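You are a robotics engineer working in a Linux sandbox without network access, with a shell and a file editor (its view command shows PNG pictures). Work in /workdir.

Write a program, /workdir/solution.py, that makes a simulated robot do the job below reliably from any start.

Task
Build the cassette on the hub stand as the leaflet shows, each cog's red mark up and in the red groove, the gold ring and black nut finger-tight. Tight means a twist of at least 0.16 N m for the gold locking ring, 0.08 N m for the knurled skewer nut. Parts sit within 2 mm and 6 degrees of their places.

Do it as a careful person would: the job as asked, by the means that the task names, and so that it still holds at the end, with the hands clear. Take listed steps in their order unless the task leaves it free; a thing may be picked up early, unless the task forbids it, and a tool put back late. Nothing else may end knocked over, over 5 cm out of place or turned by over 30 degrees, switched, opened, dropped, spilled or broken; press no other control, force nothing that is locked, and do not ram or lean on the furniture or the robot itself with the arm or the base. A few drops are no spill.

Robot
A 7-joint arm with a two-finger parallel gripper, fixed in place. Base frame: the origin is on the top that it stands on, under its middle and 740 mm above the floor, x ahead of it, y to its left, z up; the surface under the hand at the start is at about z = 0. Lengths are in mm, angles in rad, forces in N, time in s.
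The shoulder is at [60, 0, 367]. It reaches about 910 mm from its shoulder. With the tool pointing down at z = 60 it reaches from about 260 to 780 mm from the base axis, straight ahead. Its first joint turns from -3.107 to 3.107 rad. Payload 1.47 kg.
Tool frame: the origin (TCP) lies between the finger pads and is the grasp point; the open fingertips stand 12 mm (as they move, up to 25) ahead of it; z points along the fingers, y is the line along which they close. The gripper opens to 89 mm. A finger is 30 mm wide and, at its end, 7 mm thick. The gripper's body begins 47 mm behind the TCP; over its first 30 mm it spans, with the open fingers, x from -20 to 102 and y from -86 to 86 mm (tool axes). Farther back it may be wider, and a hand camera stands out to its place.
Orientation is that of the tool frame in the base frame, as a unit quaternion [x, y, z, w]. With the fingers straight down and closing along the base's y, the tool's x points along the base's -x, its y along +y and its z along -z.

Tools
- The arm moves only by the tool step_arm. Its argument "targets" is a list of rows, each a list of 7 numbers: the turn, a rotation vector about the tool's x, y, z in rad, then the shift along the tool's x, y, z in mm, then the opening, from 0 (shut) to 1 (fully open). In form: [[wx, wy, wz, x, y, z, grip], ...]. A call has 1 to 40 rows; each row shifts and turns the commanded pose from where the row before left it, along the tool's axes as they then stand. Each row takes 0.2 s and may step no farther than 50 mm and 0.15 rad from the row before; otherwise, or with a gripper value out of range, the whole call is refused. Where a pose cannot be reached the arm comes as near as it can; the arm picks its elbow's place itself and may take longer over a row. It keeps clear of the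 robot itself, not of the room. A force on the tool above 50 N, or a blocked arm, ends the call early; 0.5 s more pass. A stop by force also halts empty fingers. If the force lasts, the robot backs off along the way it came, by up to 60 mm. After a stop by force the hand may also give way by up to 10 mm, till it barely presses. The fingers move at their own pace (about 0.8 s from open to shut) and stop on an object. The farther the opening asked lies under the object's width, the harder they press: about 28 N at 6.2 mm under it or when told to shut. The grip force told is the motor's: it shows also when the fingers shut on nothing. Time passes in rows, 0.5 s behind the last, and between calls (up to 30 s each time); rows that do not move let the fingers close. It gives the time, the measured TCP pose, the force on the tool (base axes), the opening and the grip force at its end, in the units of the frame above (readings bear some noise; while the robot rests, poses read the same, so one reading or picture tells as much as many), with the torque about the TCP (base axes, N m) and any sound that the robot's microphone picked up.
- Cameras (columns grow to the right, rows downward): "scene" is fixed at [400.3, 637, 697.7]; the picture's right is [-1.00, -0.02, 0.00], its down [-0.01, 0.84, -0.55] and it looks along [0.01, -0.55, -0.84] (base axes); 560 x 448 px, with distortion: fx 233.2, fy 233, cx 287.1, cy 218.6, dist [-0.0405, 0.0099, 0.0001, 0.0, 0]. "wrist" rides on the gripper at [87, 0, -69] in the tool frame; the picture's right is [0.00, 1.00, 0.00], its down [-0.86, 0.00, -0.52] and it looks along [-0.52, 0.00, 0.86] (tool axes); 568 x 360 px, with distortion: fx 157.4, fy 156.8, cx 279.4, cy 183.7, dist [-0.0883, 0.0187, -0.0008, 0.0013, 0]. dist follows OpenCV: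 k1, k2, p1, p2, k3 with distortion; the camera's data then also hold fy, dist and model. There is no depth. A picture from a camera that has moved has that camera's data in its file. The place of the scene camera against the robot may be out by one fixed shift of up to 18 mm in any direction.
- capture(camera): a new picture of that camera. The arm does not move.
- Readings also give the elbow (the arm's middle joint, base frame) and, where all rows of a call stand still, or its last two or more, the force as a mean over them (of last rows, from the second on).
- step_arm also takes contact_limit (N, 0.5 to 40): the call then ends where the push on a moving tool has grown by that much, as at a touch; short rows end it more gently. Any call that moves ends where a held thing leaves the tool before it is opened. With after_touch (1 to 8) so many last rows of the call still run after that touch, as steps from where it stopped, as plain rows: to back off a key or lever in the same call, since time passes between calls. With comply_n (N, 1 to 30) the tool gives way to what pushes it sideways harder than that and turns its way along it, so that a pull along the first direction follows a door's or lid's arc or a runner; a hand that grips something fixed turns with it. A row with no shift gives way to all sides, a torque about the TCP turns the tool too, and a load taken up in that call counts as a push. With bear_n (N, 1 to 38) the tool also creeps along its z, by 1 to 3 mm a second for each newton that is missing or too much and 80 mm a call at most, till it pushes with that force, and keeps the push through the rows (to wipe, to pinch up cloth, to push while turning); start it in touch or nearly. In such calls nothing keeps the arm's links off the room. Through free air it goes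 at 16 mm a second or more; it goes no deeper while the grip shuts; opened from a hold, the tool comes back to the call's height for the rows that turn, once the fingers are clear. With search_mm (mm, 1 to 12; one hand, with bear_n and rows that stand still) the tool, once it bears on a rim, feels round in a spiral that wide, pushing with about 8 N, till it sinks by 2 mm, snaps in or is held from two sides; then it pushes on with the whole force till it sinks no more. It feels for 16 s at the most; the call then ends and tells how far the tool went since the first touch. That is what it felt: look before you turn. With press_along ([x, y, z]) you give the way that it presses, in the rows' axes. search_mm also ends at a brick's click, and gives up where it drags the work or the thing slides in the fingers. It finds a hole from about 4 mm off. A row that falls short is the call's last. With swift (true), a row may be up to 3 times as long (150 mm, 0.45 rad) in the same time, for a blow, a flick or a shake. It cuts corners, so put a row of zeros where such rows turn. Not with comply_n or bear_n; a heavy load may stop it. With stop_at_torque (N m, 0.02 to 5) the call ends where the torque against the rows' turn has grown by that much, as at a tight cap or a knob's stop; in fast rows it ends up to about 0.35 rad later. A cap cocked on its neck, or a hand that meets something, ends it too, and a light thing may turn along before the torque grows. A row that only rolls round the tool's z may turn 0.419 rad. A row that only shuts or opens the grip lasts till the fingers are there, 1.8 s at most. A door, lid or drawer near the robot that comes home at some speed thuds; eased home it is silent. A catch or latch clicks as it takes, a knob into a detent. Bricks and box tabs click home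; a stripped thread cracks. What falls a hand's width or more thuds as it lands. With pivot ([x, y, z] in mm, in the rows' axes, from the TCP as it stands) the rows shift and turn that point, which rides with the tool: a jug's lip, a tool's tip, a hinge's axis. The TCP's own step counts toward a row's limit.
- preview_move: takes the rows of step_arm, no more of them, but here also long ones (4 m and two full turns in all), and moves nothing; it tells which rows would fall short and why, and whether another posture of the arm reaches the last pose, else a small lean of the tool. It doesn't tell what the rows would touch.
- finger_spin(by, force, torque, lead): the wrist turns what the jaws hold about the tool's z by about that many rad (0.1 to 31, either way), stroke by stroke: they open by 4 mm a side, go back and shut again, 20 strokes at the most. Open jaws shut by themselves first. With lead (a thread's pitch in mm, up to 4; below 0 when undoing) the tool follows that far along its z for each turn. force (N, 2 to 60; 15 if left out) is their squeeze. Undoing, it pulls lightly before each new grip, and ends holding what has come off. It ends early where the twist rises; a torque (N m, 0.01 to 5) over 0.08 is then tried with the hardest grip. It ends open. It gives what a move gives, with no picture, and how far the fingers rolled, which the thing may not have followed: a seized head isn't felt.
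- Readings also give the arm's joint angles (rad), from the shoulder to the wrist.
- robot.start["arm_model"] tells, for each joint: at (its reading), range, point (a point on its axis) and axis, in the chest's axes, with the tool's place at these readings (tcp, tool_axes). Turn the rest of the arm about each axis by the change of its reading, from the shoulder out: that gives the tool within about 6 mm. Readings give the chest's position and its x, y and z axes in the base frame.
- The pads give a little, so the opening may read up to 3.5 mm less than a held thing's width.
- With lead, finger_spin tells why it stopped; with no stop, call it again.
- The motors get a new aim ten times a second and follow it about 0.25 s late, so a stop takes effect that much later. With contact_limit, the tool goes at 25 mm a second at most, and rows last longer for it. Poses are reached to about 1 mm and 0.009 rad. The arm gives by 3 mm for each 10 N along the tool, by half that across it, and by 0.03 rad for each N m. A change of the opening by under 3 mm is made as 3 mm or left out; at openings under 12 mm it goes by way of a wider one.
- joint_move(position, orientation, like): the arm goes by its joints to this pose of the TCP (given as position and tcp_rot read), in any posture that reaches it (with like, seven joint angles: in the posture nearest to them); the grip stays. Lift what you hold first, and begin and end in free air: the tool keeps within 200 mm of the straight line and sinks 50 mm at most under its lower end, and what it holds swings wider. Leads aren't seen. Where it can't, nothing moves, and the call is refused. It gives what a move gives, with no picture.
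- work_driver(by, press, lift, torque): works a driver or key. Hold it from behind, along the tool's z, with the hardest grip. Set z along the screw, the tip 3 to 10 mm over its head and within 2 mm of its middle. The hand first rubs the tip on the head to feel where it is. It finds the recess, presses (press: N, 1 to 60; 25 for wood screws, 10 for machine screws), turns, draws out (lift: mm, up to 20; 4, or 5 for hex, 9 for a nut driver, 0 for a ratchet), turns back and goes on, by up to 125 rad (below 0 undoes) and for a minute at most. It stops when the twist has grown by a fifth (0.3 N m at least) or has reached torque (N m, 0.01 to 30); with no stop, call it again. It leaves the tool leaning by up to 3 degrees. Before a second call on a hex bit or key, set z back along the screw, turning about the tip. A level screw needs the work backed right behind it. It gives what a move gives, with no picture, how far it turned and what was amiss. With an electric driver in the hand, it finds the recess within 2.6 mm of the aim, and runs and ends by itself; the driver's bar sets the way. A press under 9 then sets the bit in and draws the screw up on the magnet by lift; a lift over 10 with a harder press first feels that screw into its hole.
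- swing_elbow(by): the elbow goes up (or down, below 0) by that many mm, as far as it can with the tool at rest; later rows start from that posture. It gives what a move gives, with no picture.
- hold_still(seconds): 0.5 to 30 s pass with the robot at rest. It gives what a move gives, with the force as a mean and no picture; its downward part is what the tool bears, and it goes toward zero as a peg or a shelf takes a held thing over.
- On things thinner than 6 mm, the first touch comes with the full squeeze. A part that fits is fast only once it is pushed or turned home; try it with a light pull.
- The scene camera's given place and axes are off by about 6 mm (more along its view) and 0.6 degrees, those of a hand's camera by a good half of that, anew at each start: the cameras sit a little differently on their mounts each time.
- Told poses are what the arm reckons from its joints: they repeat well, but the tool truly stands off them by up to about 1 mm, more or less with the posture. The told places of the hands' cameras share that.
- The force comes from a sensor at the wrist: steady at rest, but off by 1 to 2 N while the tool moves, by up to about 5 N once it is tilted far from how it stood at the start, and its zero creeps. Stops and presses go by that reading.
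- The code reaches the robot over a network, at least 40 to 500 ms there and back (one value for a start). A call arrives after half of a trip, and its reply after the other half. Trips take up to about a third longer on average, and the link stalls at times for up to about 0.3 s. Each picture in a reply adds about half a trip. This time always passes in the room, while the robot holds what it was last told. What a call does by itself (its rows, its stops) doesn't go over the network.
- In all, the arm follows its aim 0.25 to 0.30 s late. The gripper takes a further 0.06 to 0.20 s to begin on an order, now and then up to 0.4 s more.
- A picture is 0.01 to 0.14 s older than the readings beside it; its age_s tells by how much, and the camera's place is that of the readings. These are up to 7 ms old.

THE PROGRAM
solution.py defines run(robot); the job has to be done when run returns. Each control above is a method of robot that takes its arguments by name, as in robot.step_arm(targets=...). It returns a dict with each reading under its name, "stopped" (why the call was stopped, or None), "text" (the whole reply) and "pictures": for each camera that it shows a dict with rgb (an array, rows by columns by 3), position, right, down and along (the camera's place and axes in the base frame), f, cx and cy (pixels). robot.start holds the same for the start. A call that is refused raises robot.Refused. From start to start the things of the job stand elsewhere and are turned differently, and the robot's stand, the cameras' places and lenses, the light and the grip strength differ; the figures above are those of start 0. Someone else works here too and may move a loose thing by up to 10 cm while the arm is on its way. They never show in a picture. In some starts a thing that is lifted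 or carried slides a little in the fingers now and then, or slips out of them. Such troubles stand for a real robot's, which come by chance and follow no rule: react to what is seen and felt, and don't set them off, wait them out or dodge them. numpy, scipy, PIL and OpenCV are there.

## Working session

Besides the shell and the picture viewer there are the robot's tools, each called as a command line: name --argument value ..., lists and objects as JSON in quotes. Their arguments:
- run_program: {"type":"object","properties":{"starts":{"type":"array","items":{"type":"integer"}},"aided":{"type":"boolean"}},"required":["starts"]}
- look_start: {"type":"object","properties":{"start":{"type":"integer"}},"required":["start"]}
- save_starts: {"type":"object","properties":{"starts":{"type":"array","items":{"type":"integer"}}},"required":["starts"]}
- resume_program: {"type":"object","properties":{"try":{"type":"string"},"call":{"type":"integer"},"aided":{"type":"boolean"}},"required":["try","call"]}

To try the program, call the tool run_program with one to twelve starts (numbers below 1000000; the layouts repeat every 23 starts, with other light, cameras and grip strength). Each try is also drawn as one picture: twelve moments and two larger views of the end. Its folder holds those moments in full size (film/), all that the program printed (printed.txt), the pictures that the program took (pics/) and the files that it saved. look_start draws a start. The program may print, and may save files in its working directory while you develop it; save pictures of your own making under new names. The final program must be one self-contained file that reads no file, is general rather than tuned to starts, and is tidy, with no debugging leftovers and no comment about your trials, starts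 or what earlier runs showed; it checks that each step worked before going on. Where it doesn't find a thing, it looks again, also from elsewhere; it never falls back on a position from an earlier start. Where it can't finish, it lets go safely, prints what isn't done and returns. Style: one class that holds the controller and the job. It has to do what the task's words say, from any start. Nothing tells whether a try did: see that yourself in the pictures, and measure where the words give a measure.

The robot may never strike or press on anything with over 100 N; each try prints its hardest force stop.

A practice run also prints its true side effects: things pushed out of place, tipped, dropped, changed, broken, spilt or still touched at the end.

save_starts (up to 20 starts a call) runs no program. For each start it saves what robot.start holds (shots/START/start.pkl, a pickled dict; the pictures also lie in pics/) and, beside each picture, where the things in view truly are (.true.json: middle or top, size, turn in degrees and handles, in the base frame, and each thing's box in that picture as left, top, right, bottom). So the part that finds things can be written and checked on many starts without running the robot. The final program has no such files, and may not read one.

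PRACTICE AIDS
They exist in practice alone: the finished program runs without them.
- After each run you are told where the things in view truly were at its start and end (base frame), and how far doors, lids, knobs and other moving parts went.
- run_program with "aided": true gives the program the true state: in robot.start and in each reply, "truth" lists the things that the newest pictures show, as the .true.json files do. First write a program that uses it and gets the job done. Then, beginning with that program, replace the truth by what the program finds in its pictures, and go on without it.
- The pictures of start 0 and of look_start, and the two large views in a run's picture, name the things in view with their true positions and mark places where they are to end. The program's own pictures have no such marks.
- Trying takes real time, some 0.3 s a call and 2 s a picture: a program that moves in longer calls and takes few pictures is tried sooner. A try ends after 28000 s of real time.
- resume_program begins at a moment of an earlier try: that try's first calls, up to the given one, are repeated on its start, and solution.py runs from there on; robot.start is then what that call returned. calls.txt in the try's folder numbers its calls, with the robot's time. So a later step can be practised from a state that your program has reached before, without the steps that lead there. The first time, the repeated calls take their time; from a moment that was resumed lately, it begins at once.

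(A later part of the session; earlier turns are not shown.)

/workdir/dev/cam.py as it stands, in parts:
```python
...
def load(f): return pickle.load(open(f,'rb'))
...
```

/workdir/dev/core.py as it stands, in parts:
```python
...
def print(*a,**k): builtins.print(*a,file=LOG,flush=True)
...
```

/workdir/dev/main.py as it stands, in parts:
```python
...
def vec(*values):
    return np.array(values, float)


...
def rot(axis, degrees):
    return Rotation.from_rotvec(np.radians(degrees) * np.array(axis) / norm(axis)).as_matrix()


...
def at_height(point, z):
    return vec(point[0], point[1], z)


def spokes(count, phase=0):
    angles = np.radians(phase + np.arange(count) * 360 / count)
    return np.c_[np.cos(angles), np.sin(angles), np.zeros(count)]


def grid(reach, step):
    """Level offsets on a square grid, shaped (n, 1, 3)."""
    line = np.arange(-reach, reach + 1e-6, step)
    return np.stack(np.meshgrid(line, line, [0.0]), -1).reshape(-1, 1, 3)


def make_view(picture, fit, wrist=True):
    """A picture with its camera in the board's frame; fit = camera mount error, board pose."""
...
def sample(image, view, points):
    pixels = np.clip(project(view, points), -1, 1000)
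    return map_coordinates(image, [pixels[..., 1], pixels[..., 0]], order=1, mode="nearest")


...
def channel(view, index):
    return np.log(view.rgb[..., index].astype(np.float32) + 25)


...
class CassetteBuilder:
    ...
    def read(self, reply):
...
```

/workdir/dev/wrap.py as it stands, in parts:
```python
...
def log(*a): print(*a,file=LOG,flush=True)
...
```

run_program --starts '[23,26,27,42]' --aided true

```text
start 23: the program ran to its end; ended at 353 s after 216 calls; force stops 0; side effects: none; picture: runs/022_start23/film.png
truly, at the start (base frame, mm): cog spacer middle [322.0, 107.0, 24.0], turned 41.0 degrees; thirty two tooth cog middle [486.0, 586.0, 78.0], turned -139.0 degrees; cog spacer middle [381.0, 159.0, 24.0], turned 41.0 degrees; twenty eight tooth cog middle [178.0, 316.0, 70.0], turned -139.0 degrees; cog spacer middle [440.0, 210.0, 24.0], turned 41.0 degrees; twenty four tooth cog middle [517.0, 551.0, 62.0], turned -139.0 degrees; cog spacer middle [498.0, 262.0, 24.0], turned 41.0 degrees; twenty one tooth cog middle [209.0, 280.0, 56.0], turned -139.0 degrees; cog spacer middle [557.0, 313.0, 24.0], turned 41.0 degrees; eighteen tooth cog middle [240.0, 245.0, 50.0], turned -139.0 degrees; cog spacer middle [615.0, 365.0, 24.0], turned 41.0 degrees; sixteen tooth cog middle [548.0, 515.0, 46.0], turned -139.0 degrees; cog spacer middle [674.0, 416.0, 24.0], turned 41.0 degrees; fourteen tooth cog middle [596.0, 454.0, 21.0], turned 16.0 degrees; twelve tooth cog middle [295.0, 190.0, 22.0], turned 81.0 degrees; gold locking ring middle [381.0, 251.0, 25.0], turned 41.0 degrees
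truly, at the end (base frame, mm): cog spacer middle [372.0, 406.0, 145.0], turned 42.0 degrees; thirty two tooth cog middle [486.0, 586.0, 79.0], turned -139.0 degrees; twenty eight tooth cog middle [179.0, 314.0, 70.0], turned -139.0 degrees; twenty four tooth cog middle [517.0, 551.0, 62.0], turned -139.0 degrees; twenty one tooth cog middle [209.0, 280.0, 56.0], turned -139.0 degrees; eighteen tooth cog middle [240.0, 245.0, 50.0], turned -139.0 degrees; sixteen tooth cog middle [548.0, 516.0, 46.0], turned -139.0 degrees; fourteen tooth cog middle [596.0, 454.0, 21.0], turned 16.0 degrees; twelve tooth cog middle [295.0, 190.0, 22.0], turned 81.0 degrees; gold locking ring middle [381.0, 252.0, 25.0], turned 41.0 degrees; knurled skewer nut middle [372.0, 406.0, 185.0], turned 131.0 degrees; hub stand middle [372.0, 406.0, 101.0], turned 41.0 degrees; cassette board middle [418.0, 353.0, 14.0], turned 41.0 degrees; cassette leaflet middle [197.0, 645.0, 133.0], turned 40.0 degrees; rusty bearing middle [128.0, 372.0, 24.0], turned -139.0 degrees; scrap tray middle [40.0, 314.0, 13.0], turned 41.0 degrees

start 26: the program ran to its end; ended at 534 s after 307 calls; force stops 0; side effects: none; picture: runs/022_start26/film.png
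truly, at the start (base frame, mm): cog spacer middle [341.0, -125.0, 24.0], turned 3.0 degrees; thirty two tooth cog middle [767.0, 150.0, 78.0], turned -177.0 degrees; cog spacer middle [419.0, -121.0, 24.0], turned 3.0 degrees; twenty eight tooth cog middle [357.0, 128.0, 70.0], turned -177.0 degrees; cog spacer middle [497.0, -117.0, 24.0], turned 3.0 degrees; twenty four tooth cog middle [769.0, 103.0, 62.0], turned -177.0 degrees; cog spacer middle [575.0, -113.0, 24.0], turned 3.0 degrees; twenty one tooth cog middle [360.0, 81.0, 56.0], turned -177.0 degrees; cog spacer middle [653.0, -108.0, 24.0], turned 3.0 degrees; eighteen tooth cog middle [362.0, 34.0, 50.0], turned -177.0 degrees; cog spacer middle [731.0, -104.0, 24.0], turned 3.0 degrees; sixteen tooth cog middle [772.0, 56.0, 46.0], turned -177.0 degrees; cog spacer middle [809.0, -100.0, 24.0], turned 3.0 degrees; fourteen tooth cog middle [771.0, -22.0, 21.0], turned -22.0 degrees; twelve tooth cog middle [371.0, -43.0, 22.0], turned 43.0 degrees; gold locking ring middle [476.0, -47.0, 25.0], turned 3.0 degrees
truly, at the end (base frame, mm): cog spacer middle [341.0, -124.0, 24.0], turned 3.0 degrees; thirty two tooth cog middle [565.0, 79.0, 130.0], turned 3.0 degrees; cog spacer middle [419.0, -120.0, 24.0], turned 3.0 degrees; twenty eight tooth cog middle [565.0, 80.0, 135.0], turned 3.0 degrees; cog spacer middle [497.0, -116.0, 24.0], turned 3.0 degrees; twenty four tooth cog middle [769.0, 103.0, 62.0], turned -177.0 degrees; cog spacer middle [575.0, -112.0, 24.0], turned 3.0 degrees; twenty one tooth cog middle [360.0, 81.0, 56.0], turned -177.0 degrees; cog spacer middle [653.0, -108.0, 24.0], turned 3.0 degrees; eighteen tooth cog middle [362.0, 35.0, 50.0], turned -177.0 degrees; sixteen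 tooth cog middle [771.0, 56.0, 46.0], turned -177.0 degrees; fourteen tooth cog middle [770.0, -22.0, 21.0], turned -22.0 degrees; twelve tooth cog middle [565.0, 79.0, 138.0], turned 3.0 degrees; gold locking ring middle [565.0, 79.0, 163.0], turned 2.0 degrees; knurled skewer nut middle [667.0, -165.0, 10.0], turned 125.0 degrees; hub stand middle [565.0, 79.0, 101.0], turned 3.0 degrees

start 27: the program ran to its end; ended at 310 s after 193 calls; force stops 0; side effects: none; picture: runs/022_start27/film.png
truly, at the start (base frame, mm): cog spacer middle [266.0, 85.0, 24.0], turned 2.0 degrees; thirty two tooth cog middle [698.0, 349.0, 78.0], turned -178.0 degrees; cog spacer middle [344.0, 87.0, 24.0], turned 2.0 degrees; twenty eight tooth cog middle [289.0, 338.0, 70.0], turned -178.0 degrees; cog spacer middle [422.0, 89.0, 24.0], turned 2.0 degrees; twenty four tooth cog middle [700.0, 302.0, 62.0], turned -178.0 degrees; cog spacer middle [500.0, 91.0, 24.0], turned 2.0 degrees; twenty one tooth cog middle [290.0, 291.0, 56.0], turned -178.0 degrees; cog spacer middle [578.0, 94.0, 24.0], turned 2.0 degrees; eighteen tooth cog middle [291.0, 244.0, 50.0], turned -178.0 degrees; cog spacer middle [656.0, 96.0, 24.0], turned 2.0 degrees; sixteen tooth cog middle [701.0, 255.0, 46.0], turned -178.0 degrees; cog spacer middle [734.0, 98.0, 24.0], turned 2.0 degrees; fourteen tooth cog middle [698.0, 177.0, 21.0], turned -23.0 degrees; twelve tooth cog middle [298.0, 166.0, 22.0], turned 42.0 degrees; gold locking ring middle [403.0, 159.0, 25.0], turned 2.0 degrees
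truly, at the end (base frame, mm): cog spacer middle [281.0, 85.0, 21.0], turned 1.0 degrees; thirty two tooth cog middle [698.0, 349.0, 79.0], turned -178.0 degrees; cog spacer middle [495.0, 283.0, 142.0], turned 1.0 degrees; twenty eight tooth cog middle [288.0, 338.0, 70.0], turned -178.0 degrees; cog spacer middle [495.0, 283.0, 139.0], turned 1.0 degrees; twenty four tooth cog middle [699.0, 302.0, 62.0], turned -178.0 degrees; cog spacer middle [495.0, 283.0, 136.0], turned 1.0 degrees; twenty one tooth cog middle [290.0, 291.0, 56.0], turned -178.0 degrees; cog spacer middle [495.0, 283.0, 133.0], turned 1.0 degrees; eighteen tooth cog middle [291.0, 244.0, 50.0], turned -178.0 degrees; cog spacer middle [495.0, 283.0, 130.0], turned -5.0 degrees; sixteen tooth cog middle [701.0, 255.0, 46.0], turned -178.0 degrees; cog spacer middle [495.0, 283.0, 127.0], turned -5.0 degrees; fourteen tooth cog middle [698.0, 177.0, 21.0], turned -23.0 degrees; twelve tooth cog middle [298.0, 166.0, 22.0], turned 42.0 degrees; gold locking ring middle [403.0, 159.0, 25.0], turned 2.0 degrees

start 42: the program ran to its end; ended at 319 s after 174 calls; force stops 0; side effects: none; picture: runs/022_start42/film.png
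truly, at the start (base frame, mm): cog spacer middle [302.0, -227.0, 24.0], turned 1.0 degrees; thirty two tooth cog middle [735.0, 34.0, 78.0], turned -179.0 degrees; cog spacer middle [380.0, -225.0, 24.0], turned 1.0 degrees; twenty eight tooth cog middle [325.0, 25.0, 70.0], turned -179.0 degrees; cog spacer middle [458.0, -224.0, 24.0], turned 1.0 degrees; twenty four tooth cog middle [736.0, -13.0, 62.0], turned -179.0 degrees; cog spacer middle [536.0, -222.0, 24.0], turned 1.0 degrees; twenty one tooth cog middle [326.0, -22.0, 56.0], turned -179.0 degrees; cog spacer middle [614.0, -220.0, 24.0], turned 1.0 degrees; eighteen tooth cog middle [327.0, -69.0, 50.0], turned -179.0 degrees; cog spacer middle [691.0, -219.0, 24.0], turned 1.0 degrees; sixteen tooth cog middle [737.0, -60.0, 46.0], turned -179.0 degrees; cog spacer middle [769.0, -217.0, 24.0], turned 1.0 degrees; fourteen tooth cog middle [734.0, -138.0, 21.0], turned -24.0 degrees; twelve tooth cog middle [334.0, -146.0, 22.0], turned 41.0 degrees; gold locking ring middle [439.0, -154.0, 25.0], turned 1.0 degrees
truly, at the end (base frame, mm): cog spacer middle [302.0, -227.0, 24.0], turned 1.0 degrees; thirty two tooth cog middle [531.0, -30.0, 130.0], turned 1.0 degrees; cog spacer middle [380.0, -225.0, 24.0], turned 1.0 degrees; twenty eight tooth cog middle [528.0, -26.0, 164.0], turned 3.0 degrees; cog spacer middle [458.0, -224.0, 24.0], turned 1.0 degrees; twenty four tooth cog middle [736.0, -13.0, 62.0], turned -179.0 degrees; cog spacer middle [536.0, -222.0, 24.0], turned 1.0 degrees; twenty one tooth cog middle [326.0, -22.0, 56.0], turned -179.0 degrees; cog spacer middle [614.0, -220.0, 24.0], turned 1.0 degrees; eighteen tooth cog middle [327.0, -69.0, 50.0], turned -179.0 degrees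; sixteen tooth cog middle [737.0, -60.0, 46.0], turned -179.0 degrees; fourteen tooth cog middle [728.0, -134.0, 21.0], turned -20.0 degrees; twelve tooth cog middle [532.0, -29.0, 167.0], turned 0.0 degrees; gold locking ring middle [532.0, -30.0, 170.0], turned -29.0 degrees; knurled skewer nut middle [531.0, -30.0, 185.0], turned -144.0 degrees; hub stand middle [531.0, -30.0, 101.0], turned 1.0 degrees
```

```bash
cd /workdir; cat > tmp/l.sh <<'E'
#!/bin/bash
# usage: l.sh run [from-pattern [to-pattern]]
f=runs/$1/log.txt
if [ -n "$2" ]; then sed -n "/== .*$2/,/== .*${3:-ZZZ}/p" $f; else cat $f; fi | grep -v -E "survey|/jump|pick_lying P|pick_racked P|let_go|release_cog [HP]| carry_cog P" | sed -e 's/stopped in row [0-9]*: //' -e 's/the push on the tool grew by[^;]*/touch/' -e 's/thread_spacer/ts/; s/pick_lying/pl/; s/pick_racked/pr/; s/thread_cog/tc/; s/thread_lying_cog/tl/' | cut -c1-170
E
chmod +x tmp/l.sh; tmp/l.sh 022_start26 | head -100
```

```text
== finding the kit
fit (-1.100 -1.216 -4.229 0.000 0.005 0.002 575.110 -111.819 3.070)
== spacer 1
14 23s pl/feel P(230.2 -0.5 42.9) e(0.4 -0.5 -0.2) F(-0.2 -0.1 0.0)  g 54.0 
15 24s grip/grip P(229.8 -0.7 43.0) e(-0.1 -0.7 -0.1) F(-1.2 -1.2 0.6)  g 41.2 
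16 28s carry H(0.2 0.2 174.4) e(0.2 0.3 -0.6) F(-0.1 0.0 0.1)  g 41.2 
   TRUE cog spacer (0.1 -0.8 174.0) yaw -0.1 tilt 0 [173.0, 176.0] mine (0.2 0.2 174.4)
18 30s ts H(-2.0 2.3 164.4) e(0.2 0.2 1.9) F(-1.5 -0.0 4.4)  g 41.2 
19 31s ts H(-2.3 -1.3 162.4) e(-0.1 0.9 -0.0) F(0.2 0.6 1.2)  g 41.2 
20 33s ts H(0.0 -0.7 160.9) e(-2.0 0.2 -1.5) F(-4.2 0.9 0.8)  g 41.2 
21 35s ts H(-0.1 -0.6 159.6) e(0.1 0.1 -0.3) F(1.7 1.0 -0.3)  g 41.2 
22 38s ts/feel H(-0.2 -0.2 129.1) e(0.0 0.4 5.1) F(-0.5 -0.1 0.8)  g 41.2 STOP
23 39s grip/grip H(-0.5 -1.3 128.9) e(-0.3 -1.1 -0.2) F(-0.2 -0.1 0.2)  g 49.1 
   TRUE cog spacer (0.1 -0.8 128.0) yaw -0.1 tilt 0 [126.0, 129.0] mine (-1.1 -0.6 220.0)
== the 32-tooth cog
28 48s pr/feel P(196.8 251.9 127.8) e(0.4 -0.1 0.2) F(0.0 0.0 0.1)  g 20.3 
29 49s grip/grip P(196.8 251.8 127.6) e(0.4 -0.2 -0.0) F(-0.1 -0.2 0.1)  g 1.6 
30 57s carry_cog H(0.4 0.3 222.7) e(0.4 0.3 0.6) F(-0.2 0.8 -4.0)  g 1.6 
   TRUE thirty two (-0.8 0.2 211.0) yaw -0.1 tilt 1 [210.0, 213.0] mine (-0.6 0.1 211.5)
33 60s tc H(-0.0 0.2 168.6) e(-0.0 0.2 0.5) F(-0.1 0.6 -3.6)  g 1.6 
34 62s tc/feel H(-0.4 0.4 164.1) e(-0.4 0.4 4.9) F(-0.2 0.4 -1.8)  g 1.6 STOP
35 71s tc/search H(1.3 -0.9 129.8)  F(0.3 0.6 -1.8)  g 1.6 STOP the tool went since the first touch: [-0.2, -1.4, -33.5] it sank and bears again, or is held from two side
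36 72s release_cog/feel H(1.3 -0.7 129.8) e(0.0 0.1 4.2) F(-0.4 0.8 -1.7)  g 1.6 STOP
== spacer 2
41 83s pl/feel P(154.1 0.3 43.7) e(0.2 0.3 0.3) F(-0.0 -0.1 0.0)  g 53.3 
42 85s grip/grip P(153.9 -0.6 43.5) e(-0.0 -0.6 0.1) F(0.5 -1.5 0.1)  g 41.2 
43 89s carry H(-0.6 0.8 175.0) e(-0.6 0.8 0.0) F(-0.0 -0.1 0.1)  g 41.2 
   TRUE cog spacer (-0.8 0.2 175.0) yaw -0.1 tilt 0 [173.0, 176.0] mine (-0.6 0.8 175.0)
45 91s ts H(-2.0 2.8 164.5) e(0.2 0.6 2.0) F(-1.2 -0.0 3.8)  g 41.2 
46 92s ts H(-2.3 -1.0 162.9) e(-0.1 1.1 0.4) F(0.5 2.0 1.4)  g 41.2 
47 94s ts H(0.5 -0.4 161.8) e(-1.6 0.3 -0.7) F(-2.2 -0.8 -0.2)  g 41.2 
48 96s ts H(0.5 -0.1 160.6) e(0.2 0.3 0.6) F(0.6 -1.2 0.6)  g 41.2 
49 99s ts/feel H(0.4 -0.0 134.5)  F(0.3 -0.3 0.4)  g 41.2 STOP
50 100s grip/grip H(0.3 0.1 134.4) e(-0.1 0.1 -0.1) F(0.1 -0.0 0.3)  g 49.1 
   TRUE cog spacer (0.2 0.2 132.0) yaw -0.1 tilt 0 [131.0, 134.0] mine (-0.5 -0.1 220.8)
   TRUE cog spacer (0.1 -0.8 127.0) yaw -0.1 tilt 0 [126.0, 129.0] mine (-0.5 -0.1 220.8)
== the 28-tooth cog
54 108s pr/feel P(-209.1 251.5 120.2) e(0.2 -0.5 0.4) F(0.0 0.0 0.1)  g 20.3 
55 109s grip/grip P(-209.1 251.5 120.3) e(0.2 -0.5 0.5) F(0.0 0.2 0.2)  g 1.6 
56 117s carry_cog H(-0.2 0.7 221.5) e(-0.2 0.7 -0.4) F(-0.2 0.9 -3.3)  g 1.6 
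   TRUE twenty eight (0.2 0.2 211.0) yaw -0.1 tilt 1 [210.0, 213.0] mine (-0.0 0.4 211.6)
59 120s tc H(-0.2 0.1 167.5) e(-0.2 0.1 -0.4) F(-0.3 0.8 -3.3)  g 1.6 
60 122s tc/feel H(-0.3 0.0 163.7) e(-0.2 0.0 4.6) F(-0.1 0.9 -1.9)  g 1.6 STOP
61 127s tc/search H(0.3 -0.0 144.0)  F(-0.5 0.3 -1.8)  g 1.6 STOP the tool went since the first touch: [0.1, -0.1, -18.8] it sank and bears again, or is held from two sid
62 128s release_cog/feel H(0.4 -0.1 143.8)  F(-0.1 0.9 -0.9)  g 1.6 STOP
== the 14-tooth cog
TROUBLE a place is out of reach
66 135s build P(24.0 36.9 239.8) e(0.0 0.0 -0.3) F(-0.1 0.7 -1.7)  g 80.8 
67 136s build P(23.4 36.1 239.0)  F(-0.1 0.7 -1.7)  g 80.8  out of reach, approached as far as the arm can: row 1 (row 1: the arm is stretched; short by 12.0 mm and 0.0 r
69 140s grip/grip P(-0.4 60.0 260.3) e(-0.4 0.0 0.3) F(-0.0 -0.2 0.1)  g 88.7 
   at cog spacer (-234.5 -0.6 24.0) 0 0
   at thirty two tooth cog (0.1 191.1 130.0) 0 0
   at cog spacer (-156.4 -0.8 24.0) 0 0
   at twenty eight tooth cog (0.1 191.1 135.0) 0 0
   at cog spacer (-78.3 -1.0 24.0) 0 0
   at twenty four tooth cog (205.1 204.1 62.0) 180 90
   at cog spacer (-0.1 -0.2 24.0) 0 0
   at twenty one tooth cog (-204.5 204.1 56.0) 180 90
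   at cog spacer (78.0 -0.4 24.0) 0 0
   at eighteen tooth cog (-205.0 157.0 50.0) 180 90
   at sixteen tooth cog (205.6 157.0 46.0) 180 90
   at fourteen tooth cog (200.4 79.2 21.0) -25 0
   at twelve tooth cog (-200.1 79.7 22.0) 40 0
== the 12-tooth cog
74 147s pl/feel P(-199.4 80.3 43.6) e(0.6 0.3 0.1) F(0.0 0.0 0.1)  g 64.8 
75 149s grip/grip P(-199.8 80.4 43.8) e(0.2 0.4 0.3) F(-0.1 0.2 0.3)  g 52.4 
76 152s carry H(-0.5 0.5 172.2) e(-0.5 0.4 0.2) F(-0.1 -0.1 -0.2)  g 52.4 
   TRUE twelve (-0.8 0.2 171.0) yaw -0.1 tilt 0 [168.0, 173.0] mine (-0.5 0.5 172.2)
78 156s tl/feel H(-0.1 -0.3 160.0) e(-0.1 -0.3 0.0) F(0.6 -0.2 -0.5)  g 52.4 
79 157s grip/grip H(-0.1 -0.3 159.9) e(-0.1 -0.3 -0.1) F(-0.0 -0.1 -0.2)  g 60.5 
80 158s fit_lying_cog H(-0.1 0.4 173.9) e(-0.1 0.3 -0.1) F(-0.2 0.1 -0.2)  g 60.5 
81 159s <lambda> H(-0.2 0.2 220.2) e(-0.2 0.2 0.0) F(-0.2 -0.1 -0.1)  g 60.5 
== the gold ring
83 163s pl/feel P(-95.5 70.0 48.6) e(-0.5 0.0 0.1) F(0.1 -0.0 -0.2)  g 52.4 
84 165s grip/grip P(-95.3 70.1 48.6) e(-0.3 0.1 0.1) F(0.0 0.0 0.1)  g 39.2 
85 168s carry H(-0.3 0.7 179.8) e(-0.3 0.7 0.8) F(0.1 -0.1 0.0)  g 39.2 
   TRUE gold locking ring (-0.8 0.2 176.0) yaw -0.1 tilt 0 [171.0, 181.0] mine (-0.3 0.7 179.8)
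87 171s fit_lockring/feel H(-0.5 -0.4 173.0) e(-0.5 -0.4 8.0) F(0.1 -0.4 0.2)  g 39.2 STOP
   TRUE gold locking ring (0.1 -0.8 170.0) yaw -2.1 tilt 0 [165.0, 175.0] mine (-0.5 -0.4 173.0)
89 174s screw H(0.6 0.0 172.4) e(1.4 0.5 -0.6) F(3.6 0.1 -1.3) T0.03 q7 2.4 g 39.2 
90 175s grip/grip H(0.5 0.0 172.2) e(1.3 0.5 -0.8) F(-0.1 -0.1 0.0) T-0.01 q7 2.4 g 48.1 
   TRUE gold locking ring (0.1 -0.8 169.0) yaw -139.1 tilt 0 [164.0, 174.0] mine (0.5 0.0 172.2)
92 176s screw H(-1.8 0.2 172.5) e(-1.5 0.4 -0.0) F(-0.1 0.1 0.2) T0.00 q7 2.4 g 48.1 
93 179s screw H(-1.3 -0.5 172.6) e(-1.0 -0.6 0.1) F(-0.0 -0.3 -0.4) T0.00 q7 -2.1 g 48.1 
94 181s grip/grip H(-0.8 0.4 172.7) e(-0.5 0.3 0.2) F(1.9 0.3 -0.2) T0.01 q7 -2.1 g 39.2 
95 185s screw H(-0.9 -1.0 172.2) e(-0.7 -0.8 -0.3) F(1.2 -2.2 -0.1) T0.01 q7 2.4 g 39.2 
96 186s grip/grip H(-1.4 -0.3 171.5) e(-1.1 -0.1 -1.0) F(0.4 -0.6 -0.1) T-0.01 q7 2.4 g 48.1 
   TRUE gold locking ring (0.1 -0.8 169.0) yaw -54.1 tilt 0 [164.0, 174.0] mine (-1.4 -0.3 171.5)
98 187s screw H(-0.1 0.1 171.5) e(0.1 0.3 -0.1) F(-0.2 0.0 0.3) T0.00 q7 2.4 g 48.1 
99 190s screw H(-0.1 0.5 171.7) e(0.2 0.4 0.1) F(-0.0 -0.1 -0.1) T0.00 q7 -2.1 g 48.1 
100 192s grip/grip H(-0.7 0.1 171.5) e(-0.4 0.0 -0.1) F(-0.7 -0.7 0.3) T-0.02 q7 -2.1 g 39.2 
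101 196s screw H(-0.7 -1.0 170.9) e(-0.5 -0.7 -0.7) F(-1.3 -2.4 0.7) T0.02 q7 2.4 g 39.2 
102 197s grip/grip H(0.0 0.0 170.9) e(0.3 0.3 -0.7) F(-0.4 -0.8 0.1) T-0.01 q7 2.4 g 48.4 
   TRUE gold locking ring (0.1 -0.8 168.0) yaw 30.9 tilt 0 [163.0, 173.0] mine (0.0 0.0 170.9)
104 198s screw H(-0.6 -0.1 170.4) e(-0.4 0.0 -0.2) F(-0.1 0.0 0.2) T0.01 q7 2.4 g 48.1 
105 201s screw H(-0.5 0.2 170.2) e(-0.2 0.0 -0.4) F(0.5 -0.1 0.0) T0.00 q7 -2.1 g 48.4 
106 202s grip/grip H(-1.1 0.5 170.3) e(-0.9 0.3 -0.3) F(0.3 0.2 0.1) T0.00 q7 -2.1 g 39.2 
107 206s screw H(-0.8 -0.9 168.9) e(-0.7 -0.8 -1.7) F(1.1 -2.5 -0.1) T0.00 q7 2.4 g 39.2 
108 207s grip/grip H(-0.9 0.3 169.1) e(-0.7 0.4 -1.5) F(0.2 -0.7 -0.2) T0.00 q7 2.4 g 48.1 
   TRUE gold locking ring (0.1 -0.8 167.0) yaw 116.9 tilt 0 [162.0, 172.0] mine (-0.9 0.3 169.1)
```

```bash
cd /workdir && tmp/l.sh 022_start26 "gold ring" | grep -E "TRUE|STOP|==|TROUBLE|NUT|q7 2.. g 39|fit_nut" | sed -e 's/ e([^)]*)//' | tail -n +14 | cut -c1-140 | awk 'NR<9 || NR>22' | head -50
```

```text
   TRUE gold locking ring (0.1 -0.8 166.0) yaw -158.1 tilt 0 [161.0, 171.0] mine (-0.0 -0.3 169.2)
   TRUE gold locking ring (0.1 -0.8 165.0) yaw -73.1 tilt 0 [160.0, 170.0] mine (0.1 -0.4 169.4)
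125 238s screw H(-0.4 -1.0 169.3) F(-1.5 -2.2 0.4) T0.04 q7 2.4 g 39.2 
   TRUE gold locking ring (0.1 -0.8 165.0) yaw 11.9 tilt 0 [160.0, 170.0] mine (0.1 0.1 169.3)
131 249s screw H(-0.6 -0.9 169.1) F(-1.3 -2.2 0.8) T0.04 q7 2.4 g 39.2 
   TRUE gold locking ring (0.1 -0.8 164.0) yaw 96.9 tilt 0 [159.0, 169.0] mine (-0.6 -0.5 168.9)
137 261s screw H(0.1 -2.5 172.5) F(-0.1 -0.5 0.5) T0.01 q7 2.0 g 32.4 STOP the torque grew by the amount asked; =M
   TRUE gold locking ring (0.1 -0.8 163.0) yaw 5.9 tilt 0 [158.0, 168.0] mine (-0.3 -2.1 172.4)
191 339s grip/grip H(0.5 0.6 172.5) F(-0.7 0.2 1.9) T-0.01 q7 -2.4 g 32.0 STOP the held thing left the tool; =M
   TRUE gold locking ring (0.1 -0.8 163.0) yaw -1.1 tilt 0 [158.0, 168.0] mine (0.5 0.6 172.5)
== the nut
NUT (-366.1 -95.7 0.0) -55.92058886476337 ['(88.9 -58.0 10.0)']
202 359s fit_nut P(-365.9 -95.9 49.8) F(-0.2 -0.1 -0.1)  g 34.0 
203 360s fit_nut/feel P(-365.7 -95.9 33.6) F(-0.1 0.1 0.0)  g 34.0 
205 364s fit_nut P(-365.8 -95.5 250.6) F(-0.2 -0.2 0.3)  g 12.1 
207 369s fit_nut H(-0.3 0.2 194.6) F(-0.0 -0.1 0.0)  g 12.1 
208 374s fit_nut/feel H(-0.2 -0.1 169.7) F(-0.2 0.1 0.0)  g 12.1 
307 534s fit_nut H(-1.1 -0.1 246.9) F(-0.4 0.0 -0.3)  g 12.1 
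```

```bash
cd /workdir && tmp/l.sh 022_start23 "the nut" | grep -E "TRUE|STOP|==|TROUBLE|NUT|q7 2.. g 1|fit_nut" | sed -e 's/ e([^)]*)//' | cut -c1-160;  tmp/l.sh 022_start27 "spacer 7" | sed -e 's/ e([^)]*)//' | grep -v "  at .*tooth" | cut -c1-160 | head -24
```

```text
== the nut
NUT (-108.4 231.3 12.0) 158.17116730141254 []
122 197s fit_nut P(-108.4 231.3 62.5) F(-0.1 -0.2 -0.3)  g 33.4 
123 199s fit_nut/feel P(-108.7 231.5 48.1) F(0.6 0.5 -0.3)  g 33.4 STOP
125 203s fit_nut P(-109.4 231.6 250.3) F(0.2 -0.3 -0.7)  g 19.4 
127 208s fit_nut H(-0.2 0.2 194.6) F(0.4 -0.3 -0.4)  g 19.4 
128 210s fit_nut/feel H(0.6 0.1 188.4)  F(1.1 -0.1 0.0)  g 19.4 STOP
130 212s screw H(0.0 0.1 188.1) F(-1.3 -1.8 2.3) T0.00 q7 2.5 g 19.4 
136 222s screw H(-0.3 0.3 187.0) F(0.4 -0.2 -0.4) T0.00 q7 2.5 g 11.8 
142 233s screw H(0.4 0.8 186.8) F(2.0 -0.0 1.8) T0.02 q7 2.5 g 11.8 
148 243s screw H(-0.0 0.4 186.4) F(-1.5 -1.7 2.8) T0.01 q7 2.5 g 12.2 
154 256s screw H(-0.3 -0.4 185.6) F(-4.1 -0.5 4.9) T0.01 q7 2.5 g 12.2 
160 268s screw H(0.3 1.1 181.6) F(-2.0 1.4 0.5) T0.00 q7 2.2 g 18.2 
166 278s screw H(-0.4 -0.7 184.3) F(-2.7 -1.7 3.4) T0.01 q7 2.1 g 12.9 
172 289s screw H(0.3 1.3 181.0) F(-2.0 0.9 0.3) T0.00 q7 2.1 g 17.9 
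178 298s screw H(-0.5 -1.3 183.0) F(-2.3 -2.5 4.3) T0.02 q7 2.1 g 12.5 
184 308s screw H(-0.2 0.6 179.2) F(-2.9 -2.7 2.5) T0.01 q7 2.1 g 18.2 
190 320s screw H(2.2 2.0 182.8) F(-0.3 -0.7 0.4) T0.01 q7 2.2 g 12.5 STOP the held thing left the tool; =M
191 322s screw H(2.3 1.9 182.6) F(0.3 -0.4 -0.5) T-0.02 q7 2.4 g 12.2 
197 332s screw H(-0.2 0.1 182.1) F(0.0 -0.7 0.4) T0.00 q7 -0.2 g 12.2 STOP the held thing left the tool; =M
204 340s screw H(0.6 0.8 182.9) F(-2.0 0.8 5.5) T-0.02 q7 -2.2 g 8.7 STOP the torque grew by the amount asked; =M
211 349s screw H(-1.8 0.6 175.6) F(0.2 -0.2 -0.3) T-0.10 q7 -2.6 g 19.4 STOP the torque grew by the amount asked; =M
212 350s screw H(-1.6 0.6 175.7) F(0.4 -0.2 -0.3) T-0.16 q7 -2.6 g 19.4 STOP the torque grew by the amount asked; =M
216 353s fit_nut H(-2.0 0.6 243.1) F(0.4 -0.3 -0.5)  g 28.5 
== spacer 7
100 159s pl/feel P(-244.1 -0.2 41.2) F(0.3 -1.2 -0.5)  g 53.9 
101 160s grip/grip P(-243.9 0.4 41.2) F(0.2 -0.3 -0.2)  g 41.2 
102 162s carry P(-229.9 -0.1 105.7)  F(0.2 -1.2 -0.7)  g 41.2  out of reach, approached as far as the arm can: row 4 (row 4: the arm would meet the robot's body
TROUBLE a place is out of reach
103 163s build P(-230.3 -0.1 105.7) F(0.3 -1.1 -0.7)  g 49.3 
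104 165s build P(-240.0 -0.1 121.1)  F(0.4 -1.1 -1.1)  g 49.3  out of reach, approached as far as the arm can: row 2 (row 2: the arm would meet the robot's body
106 170s grip/grip P(-0.1 59.9 260.3) F(0.3 -0.8 0.1)  g 88.7 
   at cog spacer (-220.7 -0.3 21.0) -1 23
   at cog spacer (-0.3 191.7 142.0) 0 0
   at cog spacer (-0.3 191.7 139.0) -1 0
   at cog spacer (-0.3 191.7 136.0) -1 0
   at cog spacer (-0.3 191.7 130.0) -7 0
   at cog spacer (-0.3 191.7 127.0) -7 0
== the nut
111 176s find_nut P(130.8 70.0 260.0) F(0.1 -0.5 0.5)  g 88.7 
113 179s find_nut P(-130.1 69.9 259.9) F(0.5 -0.5 0.0)  g 88.7 
116 183s find_nut P(-25.4 70.1 87.3) F(0.2 -0.5 0.5)  g 88.7 
NUT (-21.6 69.8 12.0) -70.32560156928493 ['(-22.6 72.2 22.0)']
118 184s fit_nut P(-21.5 69.7 62.5) F(0.5 -0.5 -0.2)  g 33.6 
119 185s fit_nut/feel P(-21.2 69.5 45.5) F(0.4 -0.4 0.5)  g 33.6 
120 187s grip/grip P(-21.1 69.5 45.7) F(0.3 -0.4 0.6)  g 19.1 
121 189s fit_nut P(-21.4 69.4 250.9) F(0.4 -0.5 -0.1)  g 19.1 
123 192s fit_nut H(0.3 0.0 194.9) F(0.5 -0.7 0.0)  g 19.1 
```

```bash
cd /workdir && tmp/l.sh 022_start42 "spacer 1" "14-tooth"| sed -e 's/ e([^)]*)//' | grep -v "  at .*" | grep -v grip/ | cut -c1-160 | head -50
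```

```text
== spacer 1
14 24s pl/feel P(231.2 -0.1 43.6) F(-0.2 0.0 0.1)  g 54.0 
16 30s carry H(-0.4 0.1 174.9) F(-0.3 -0.1 0.1)  g 41.2 
   TRUE cog spacer (-0.7 0.8 175.0) yaw -0.2 tilt 0 [173.0, 176.0] mine (-0.4 0.1 174.9)
18 31s ts H(-1.7 2.5 164.3) F(-0.4 0.0 2.7)  g 41.2 
19 33s ts H(-1.6 -0.4 162.3) F(1.2 3.1 0.5)  g 41.2 
20 35s ts H(0.7 0.1 161.6) F(-4.5 -0.1 0.4)  g 41.2 
21 37s ts H(0.6 -0.3 159.9) F(-0.9 0.1 -0.2)  g 41.2 
22 40s ts/feel H(0.4 0.0 129.0) F(-0.4 -0.2 0.7)  g 41.2 STOP
   TRUE cog spacer (-0.7 0.8 128.0) yaw -0.2 tilt 0 [126.0, 129.0] mine (-0.1 0.2 219.4)
== the 32-tooth cog
28 48s pr/feel P(195.2 251.9 127.6) F(-0.1 -0.1 -0.2)  g 20.3 
30 57s carry_cog H(-1.7 -0.8 221.1) F(0.2 -0.1 -1.1)  g 1.5 
   TRUE thirty two (0.3 0.8 212.0) yaw 0.8 tilt 0 [211.0, 213.0] mine (-0.1 0.3 212.3)
33 59s tc H(0.0 -0.1 168.2) F(-0.0 -0.4 -1.9)  g 1.5 
34 61s tc/feel H(-0.1 0.6 159.2) F(0.1 -0.1 -1.8)  g 1.5 
35 64s release_cog/feel H(-0.3 0.4 130.1) F(-0.3 -0.4 -0.2)  g 1.5 STOP
== spacer 2
41 76s pl/feel P(154.0 -0.8 44.1) F(-0.2 0.0 -0.2)  g 53.6 
43 81s carry H(-0.1 0.1 175.7) F(-0.2 -0.5 -0.1)  g 40.9 
   TRUE cog spacer (-1.7 0.8 180.0) yaw 5.8 tilt 0 [178.0, 182.0] mine (-0.1 0.1 175.7)
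45 83s ts H(-2.0 1.9 163.1) F(-0.3 0.0 -0.1)  g 40.9 
46 84s ts H(-1.8 -2.8 162.1) F(-0.1 0.7 0.0)  g 40.9 
47 86s ts H(2.0 -2.6 161.5) F(-0.3 -0.2 -0.4)  g 40.9 
48 88s ts H(2.4 -2.3 160.0) F(0.7 0.1 1.0)  g 40.9 
49 89s ts/feel H(1.9 -2.3 159.7)  F(-0.3 0.0 0.2)  g 40.9 STOP
   TRUE cog spacer (1.3 -1.3 159.0) yaw 9.8 tilt 29 [145.0, 173.0] mine (1.2 -2.6 218.7)
   TRUE cog spacer (-0.7 0.8 127.0) yaw -0.2 tilt 0 [126.0, 129.0] mine (1.2 -2.6 218.7)
== the 28-tooth cog
54 98s pr/feel P(-209.0 252.3 120.5) F(-0.1 -0.4 -0.2)  g 19.9 
56 107s carry_cog H(0.3 -1.0 221.9) F(0.1 -0.4 -1.4)  g 1.5 
   TRUE twenty eight (-0.7 0.8 212.0) yaw 0.8 tilt 0 [210.0, 213.0] mine (-0.2 0.2 212.0)
59 109s tc H(0.0 0.2 168.4) F(-0.3 0.0 0.2)  g 1.5 
60 111s tc/feel H(-0.5 1.1 166.3) F(-0.6 0.4 0.4)  g 1.5 STOP
61 124s tc/search H(-3.9 4.2 164.0) F(-0.8 0.6 2.7)  g 1.5 STOP the tool went since the first touch: [-0.3, 3.5, -2.3] it sank and bears again, or is hel
TROUBLE the cog does not go on
62 126s build H(-3.9 4.0 164.0) F(0.2 -0.6 0.5)  g 29.6 
63 129s build P(0.4 29.7 259.6) F(0.2 -0.5 0.1)  g 30.0 
== the 14-tooth cog
```

```bash
cd /workdir && for s in 27 42; do tmp/l.sh 022_start$s "the nut" | grep -E "TRUE|STOP|==|TROUBLE|NUT|screw.*q7 [ 0-9].* g 1|fit_nut/" | sed -e 's/ e([^)]*)//' | cut -c1-130 | head -14; done; python3 - <<'E'
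import pickle,glob,cv2,numpy as np
ims=[];cr=[]
for st in (23,26,27,42):
    P=[pickle.load(open(f,'rb')) for f in sorted(glob.glob(f'runs/022_start{st}/p[0-9]*.pkl'))]
    P=[p for p in P if p['tag']=='the nut']
    if st in(26,23): ims.append(np.hstack([p['raw']['rgb'][:300] for p in P[:3]]))
    if st!=26: cr+= [cv2.resize(P[2]['raw']['rgb'][150:221,245:316],None,fx=4,fy=4,interpolation=cv2.INTER_CUBIC),cv2.resize(P[3]['raw']['rgb'][170:241,245:316],None,fx=4,fy=4,interpolation=cv2.INTER_CUBIC)]
cv2.imwrite('tmp/m.png',np.vstack(ims+[np.hstack(cr)])[...,::-1])
E
```

```text
== the nut
NUT (-21.6 69.8 12.0) -70.32560156928493 ['(-22.6 72.2 22.0)']
119 185s fit_nut/feel P(-21.2 69.5 45.5) F(0.4 -0.4 0.5)  g 33.6 
124 195s fit_nut/feel H(0.7 0.0 188.0)  F(1.3 -0.4 0.2)  g 19.1 STOP
   TRUE knurled skewer nut (-1.3 -0.2 198.0) yaw 155.4 tilt 0 [188.0, 208.0] mine (0.7 0.0 188.0)
126 197s screw H(0.5 -0.5 188.2) F(-0.5 -3.7 2.1) T-0.01 q7 2.5 g 19.1 
   TRUE knurled skewer nut (-0.3 -0.2 190.0) yaw 44.4 tilt 0 [180.0, 200.0] mine (0.4 0.6 187.7)
132 209s screw H(0.9 0.9 189.7) F(-1.3 0.3 1.6) T-0.01 q7 2.5 g 11.3 STOP the held thing left the tool; =M
133 211s screw H(1.1 0.8 189.7) F(0.3 0.1 0.5) T-0.01 q7 2.8 g 10.7 
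   TRUE knurled skewer nut (-0.3 -0.2 189.0) yaw 129.4 tilt 0 [179.0, 199.0] mine (1.2 0.9 188.8)
139 223s screw H(0.3 0.2 188.6) F(-1.7 -2.6 6.1) T0.00 q7 2.4 g 12.5 
   TRUE knurled skewer nut (-0.3 -0.2 189.0) yaw -101.6 tilt 0 [179.0, 199.0] mine (0.2 0.1 188.7)
145 233s screw H(0.4 0.4 184.1) F(0.4 -2.9 2.3) T-0.01 q7 2.4 g 18.8 
   TRUE knurled skewer nut (-0.3 -0.2 188.0) yaw -16.6 tilt 0 [178.0, 198.0] mine (-0.3 1.4 182.1)
== the nut
NUT (18.3 58.7 12.0) -39.60585257073316 ['(18.4 59.2 22.0)']
114 222s fit_nut/feel P(18.3 58.9 45.7) F(0.1 -0.6 0.1)  g 34.0 
119 232s fit_nut/feel H(-0.3 -0.3 180.1)  F(0.1 -0.6 0.0)  g 19.2 STOP
   TRUE knurled skewer nut (-0.7 0.8 190.0) yaw -150.2 tilt 0 [180.0, 200.0] mine (-0.3 -0.3 180.1)
121 234s screw H(0.3 0.3 179.7) F(1.1 -0.2 0.0) T0.02 q7 2.3 g 19.2 
   TRUE knurled skewer nut (-0.7 0.8 190.0) yaw 72.8 tilt 0 [180.0, 200.0] mine (0.2 0.4 179.6)
127 243s screw H(-0.4 -0.4 179.2) F(-0.8 0.9 2.4) T0.00 q7 2.3 g 19.2 
   TRUE knurled skewer nut (-0.7 0.8 189.0) yaw 157.8 tilt 0 [179.0, 199.0] mine (-0.5 -0.7 178.2)
133 254s screw H(-0.5 -0.4 178.7) F(-0.0 -0.2 1.4) T0.03 q7 2.3 g 19.2 
   TRUE knurled skewer nut (-0.7 0.8 188.0) yaw -118.2 tilt 0 [178.0, 198.0] mine (-0.5 -0.5 177.4)
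139 264s screw H(-0.2 -0.3 178.2) F(-1.8 -3.4 1.6) T0.02 q7 2.3 g 19.2 
   TRUE knurled skewer nut (-0.7 0.8 188.0) yaw -33.2 tilt 0 [178.0, 198.0] mine (-0.1 -0.1 178.2)
145 276s screw H(-0.3 -0.4 176.5) F(-1.0 -2.7 0.8) T0.00 q7 2.3 g 19.2 
```

View /workdir/tmp/m.png

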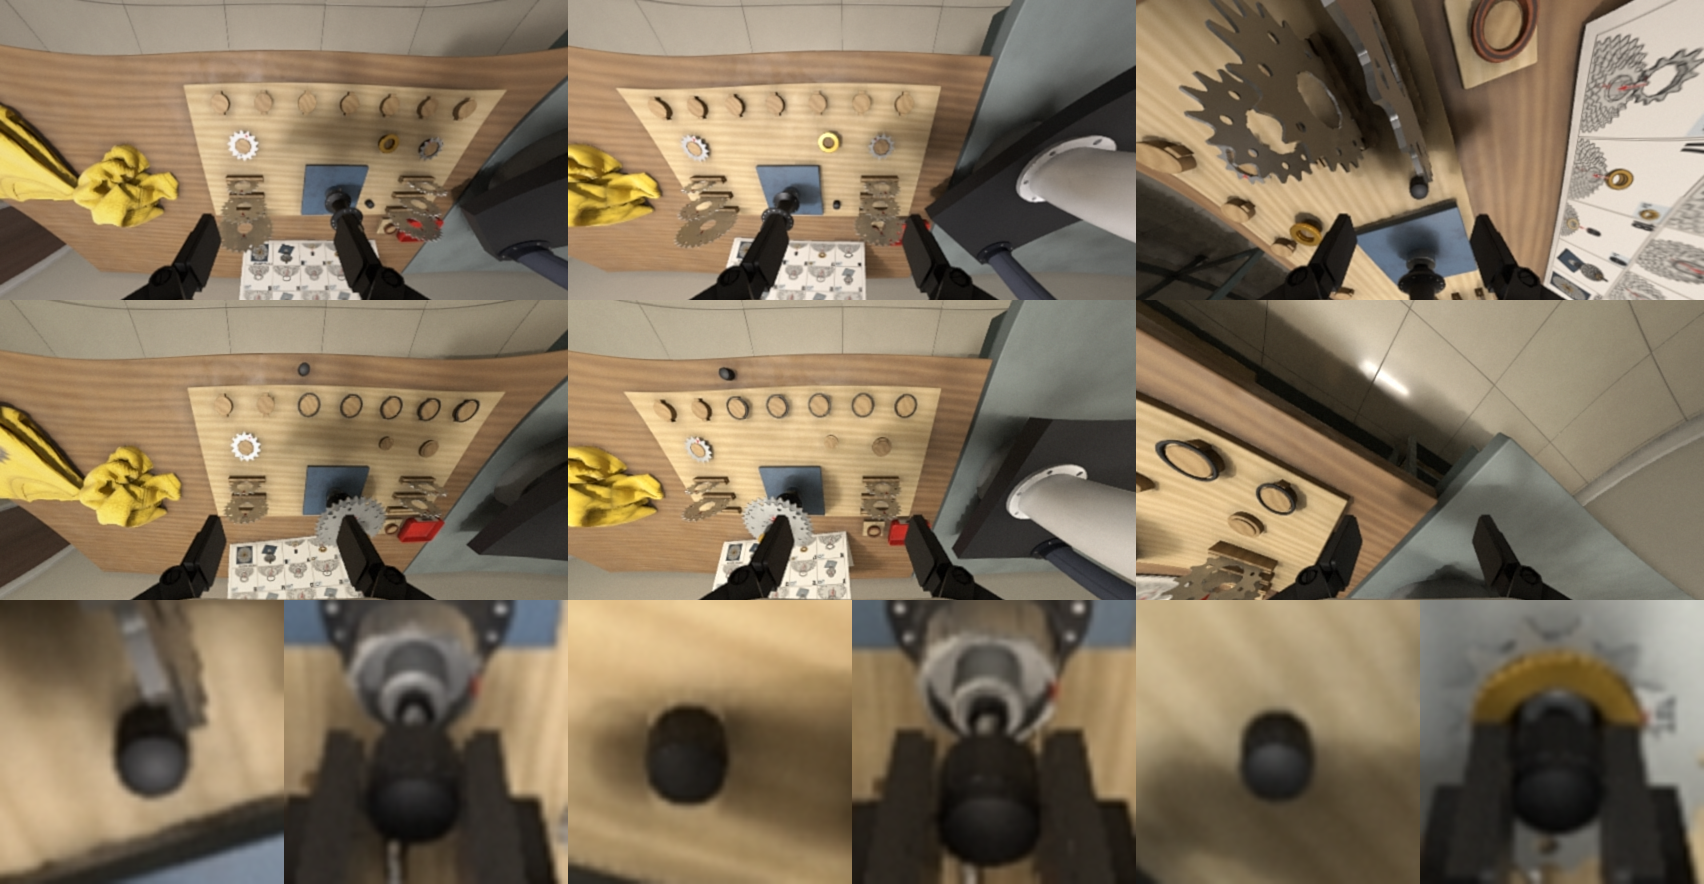

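```bash
cd /workdir && for s in 27 42; do tail -7 runs/022_start$s/log.txt | sed -e 's/ e([^)]*)//' | cut -c1-230; grep TRUE runs/022_start$s/log.txt | tail -3 | head -1; done; cat > tmp/nutfit.py <<'E'
exec(open('dev/main.py').read())
import pickle,glob,sys
np.set_printoptions(suppress=True,linewidth=200)
def pics(run): return [pickle.load(open(f,'rb')) for f in sorted(glob.glob(f'{run}/p[0-9]*.pkl'))]
def true(p,name): return [(np.array(t['centre'])-vec(*p['fit'][6:8],0))@rot(Z,p['fit'][8]) for t in p['truth'] or [] if name in t['name']]
def measure(view,middle):
    red=channel(view,0); rays=spokes(48)
    tries=middle+grid(16,1)
    middle=tries[(sample(red,view,tries+rays*16)-sample(red,view,tries+rays*7.5)).mean(1).argmax(),0]
    reach=np.arange(5,19,.1)
    for _ in range(3):
        prof=sample(red,view,middle+rays[:,None]*reach[:,None])
        edge=gaussian_filter1d(prof,6,axis=1,order=1,mode='nearest')
        r=reach[edge.argmax(1)]
        odd=(r[:24]-r[24:])/2
        d=least_squares(lambda d:rays[:24,:2]@d-odd,[0,0],loss='soft_l1',f_scale=.2).x
        middle=middle+at_height(d,0)
    return middle,np.percentile(r,[10,50,90]).round(1)
if __name__=='__main__':
  for run in sys.argv[1:]:
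    P=[p for p in pics(run) if p['tag']=='the nut']
    T=[c for p in P[:3] for c in true(p,'nut')] or [vec(-108,231,22)]
    v=make_view(P[2]['raw'],P[2]['fit']); m,r=measure(v,T[0]+[3,2,0]); print(run,((m-T[0])@P[2]['R']).round(2),r)
E
python3 tmp/nutfit.py runs/022_start{23,27,42}
```

```text
187 304s grip/grip H(0.7 0.3 181.3) F(0.6 -0.3 0.7) T0.00 q7 -2.5 g 18.8 
188 305s screw H(0.7 0.2 182.2) F(0.4 -0.8 2.6) T-0.13 q7 -2.5 g 18.0 STOP stopped in row 2: the torque grew by the amount asked; =M
189 307s screw H(0.9 0.2 182.4) F(1.0 -0.2 0.8) T-0.09 q7 -2.5 g 18.0 STOP stopped in row 3: the torque grew by the amount asked; =M
190 308s grip/grip H(0.9 0.2 182.3) F(0.8 -0.3 0.3) T-0.01 q7 -2.5 g 28.1 
   TRUE knurled skewer nut (-0.3 -0.2 185.0) yaw 49.4 tilt 0 [175.0, 195.0] mine (0.9 0.2 182.3)
   TRUE knurled skewer nut (-0.3 -0.2 185.0) yaw 49.4 tilt 0 [175.0, 195.0] mine (0.9 0.2 182.3)
193 310s fit_nut H(0.9 0.1 246.6) F(0.7 -0.4 0.4)  g 28.1 
   TRUE knurled skewer nut (-0.3 -0.2 185.0) yaw 54.4 tilt 0 [175.0, 195.0] mine (0.4 0.0 181.2)
168 313s grip/grip H(0.1 -0.1 174.1) F(0.2 -0.1 -0.3) T0.02 q7 -2.5 g 19.2 
169 315s screw H(0.0 -0.0 173.9) F(-0.0 -0.3 -0.2) T-0.10 q7 -0.9 g 19.2 STOP stopped in row 5: the torque grew by the amount asked; =M
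170 316s screw H(0.1 -0.1 173.9) F(-0.2 0.1 -0.4) T-0.14 q7 -0.9 g 19.2 STOP stopped in row 3: the torque grew by the amount asked; =M
171 317s grip/grip H(-0.0 -0.1 173.9) F(-0.1 -0.1 -0.3) T0.00 q7 -0.9 g 28.3 
   TRUE knurled skewer nut (-0.7 0.8 185.0) yaw -145.2 tilt 0 [175.0, 195.0] mine (-0.0 -0.1 173.9)
   TRUE knurled skewer nut (-0.7 0.8 185.0) yaw -145.2 tilt 0 [175.0, 195.0] mine (-0.0 -0.1 173.9)
174 319s fit_nut H(-0.5 -0.3 245.9) F(0.2 -0.3 -0.3)  g 28.3 
   TRUE knurled skewer nut (-0.7 0.8 185.0) yaw -53.2 tilt 0 [175.0, 195.0] mine (0.1 -0.1 174.0)
runs/022_start23 [-2.27  0.04 -0.  ] [ 9.6 11.3 14. ]
runs/022_start27 [ 0.34 -0.38  0.  ] [10.  11.9 14. ]
runs/022_start42 [ 0.13  0.35 -0.  ] [ 9.8 11.7 13.9]
```

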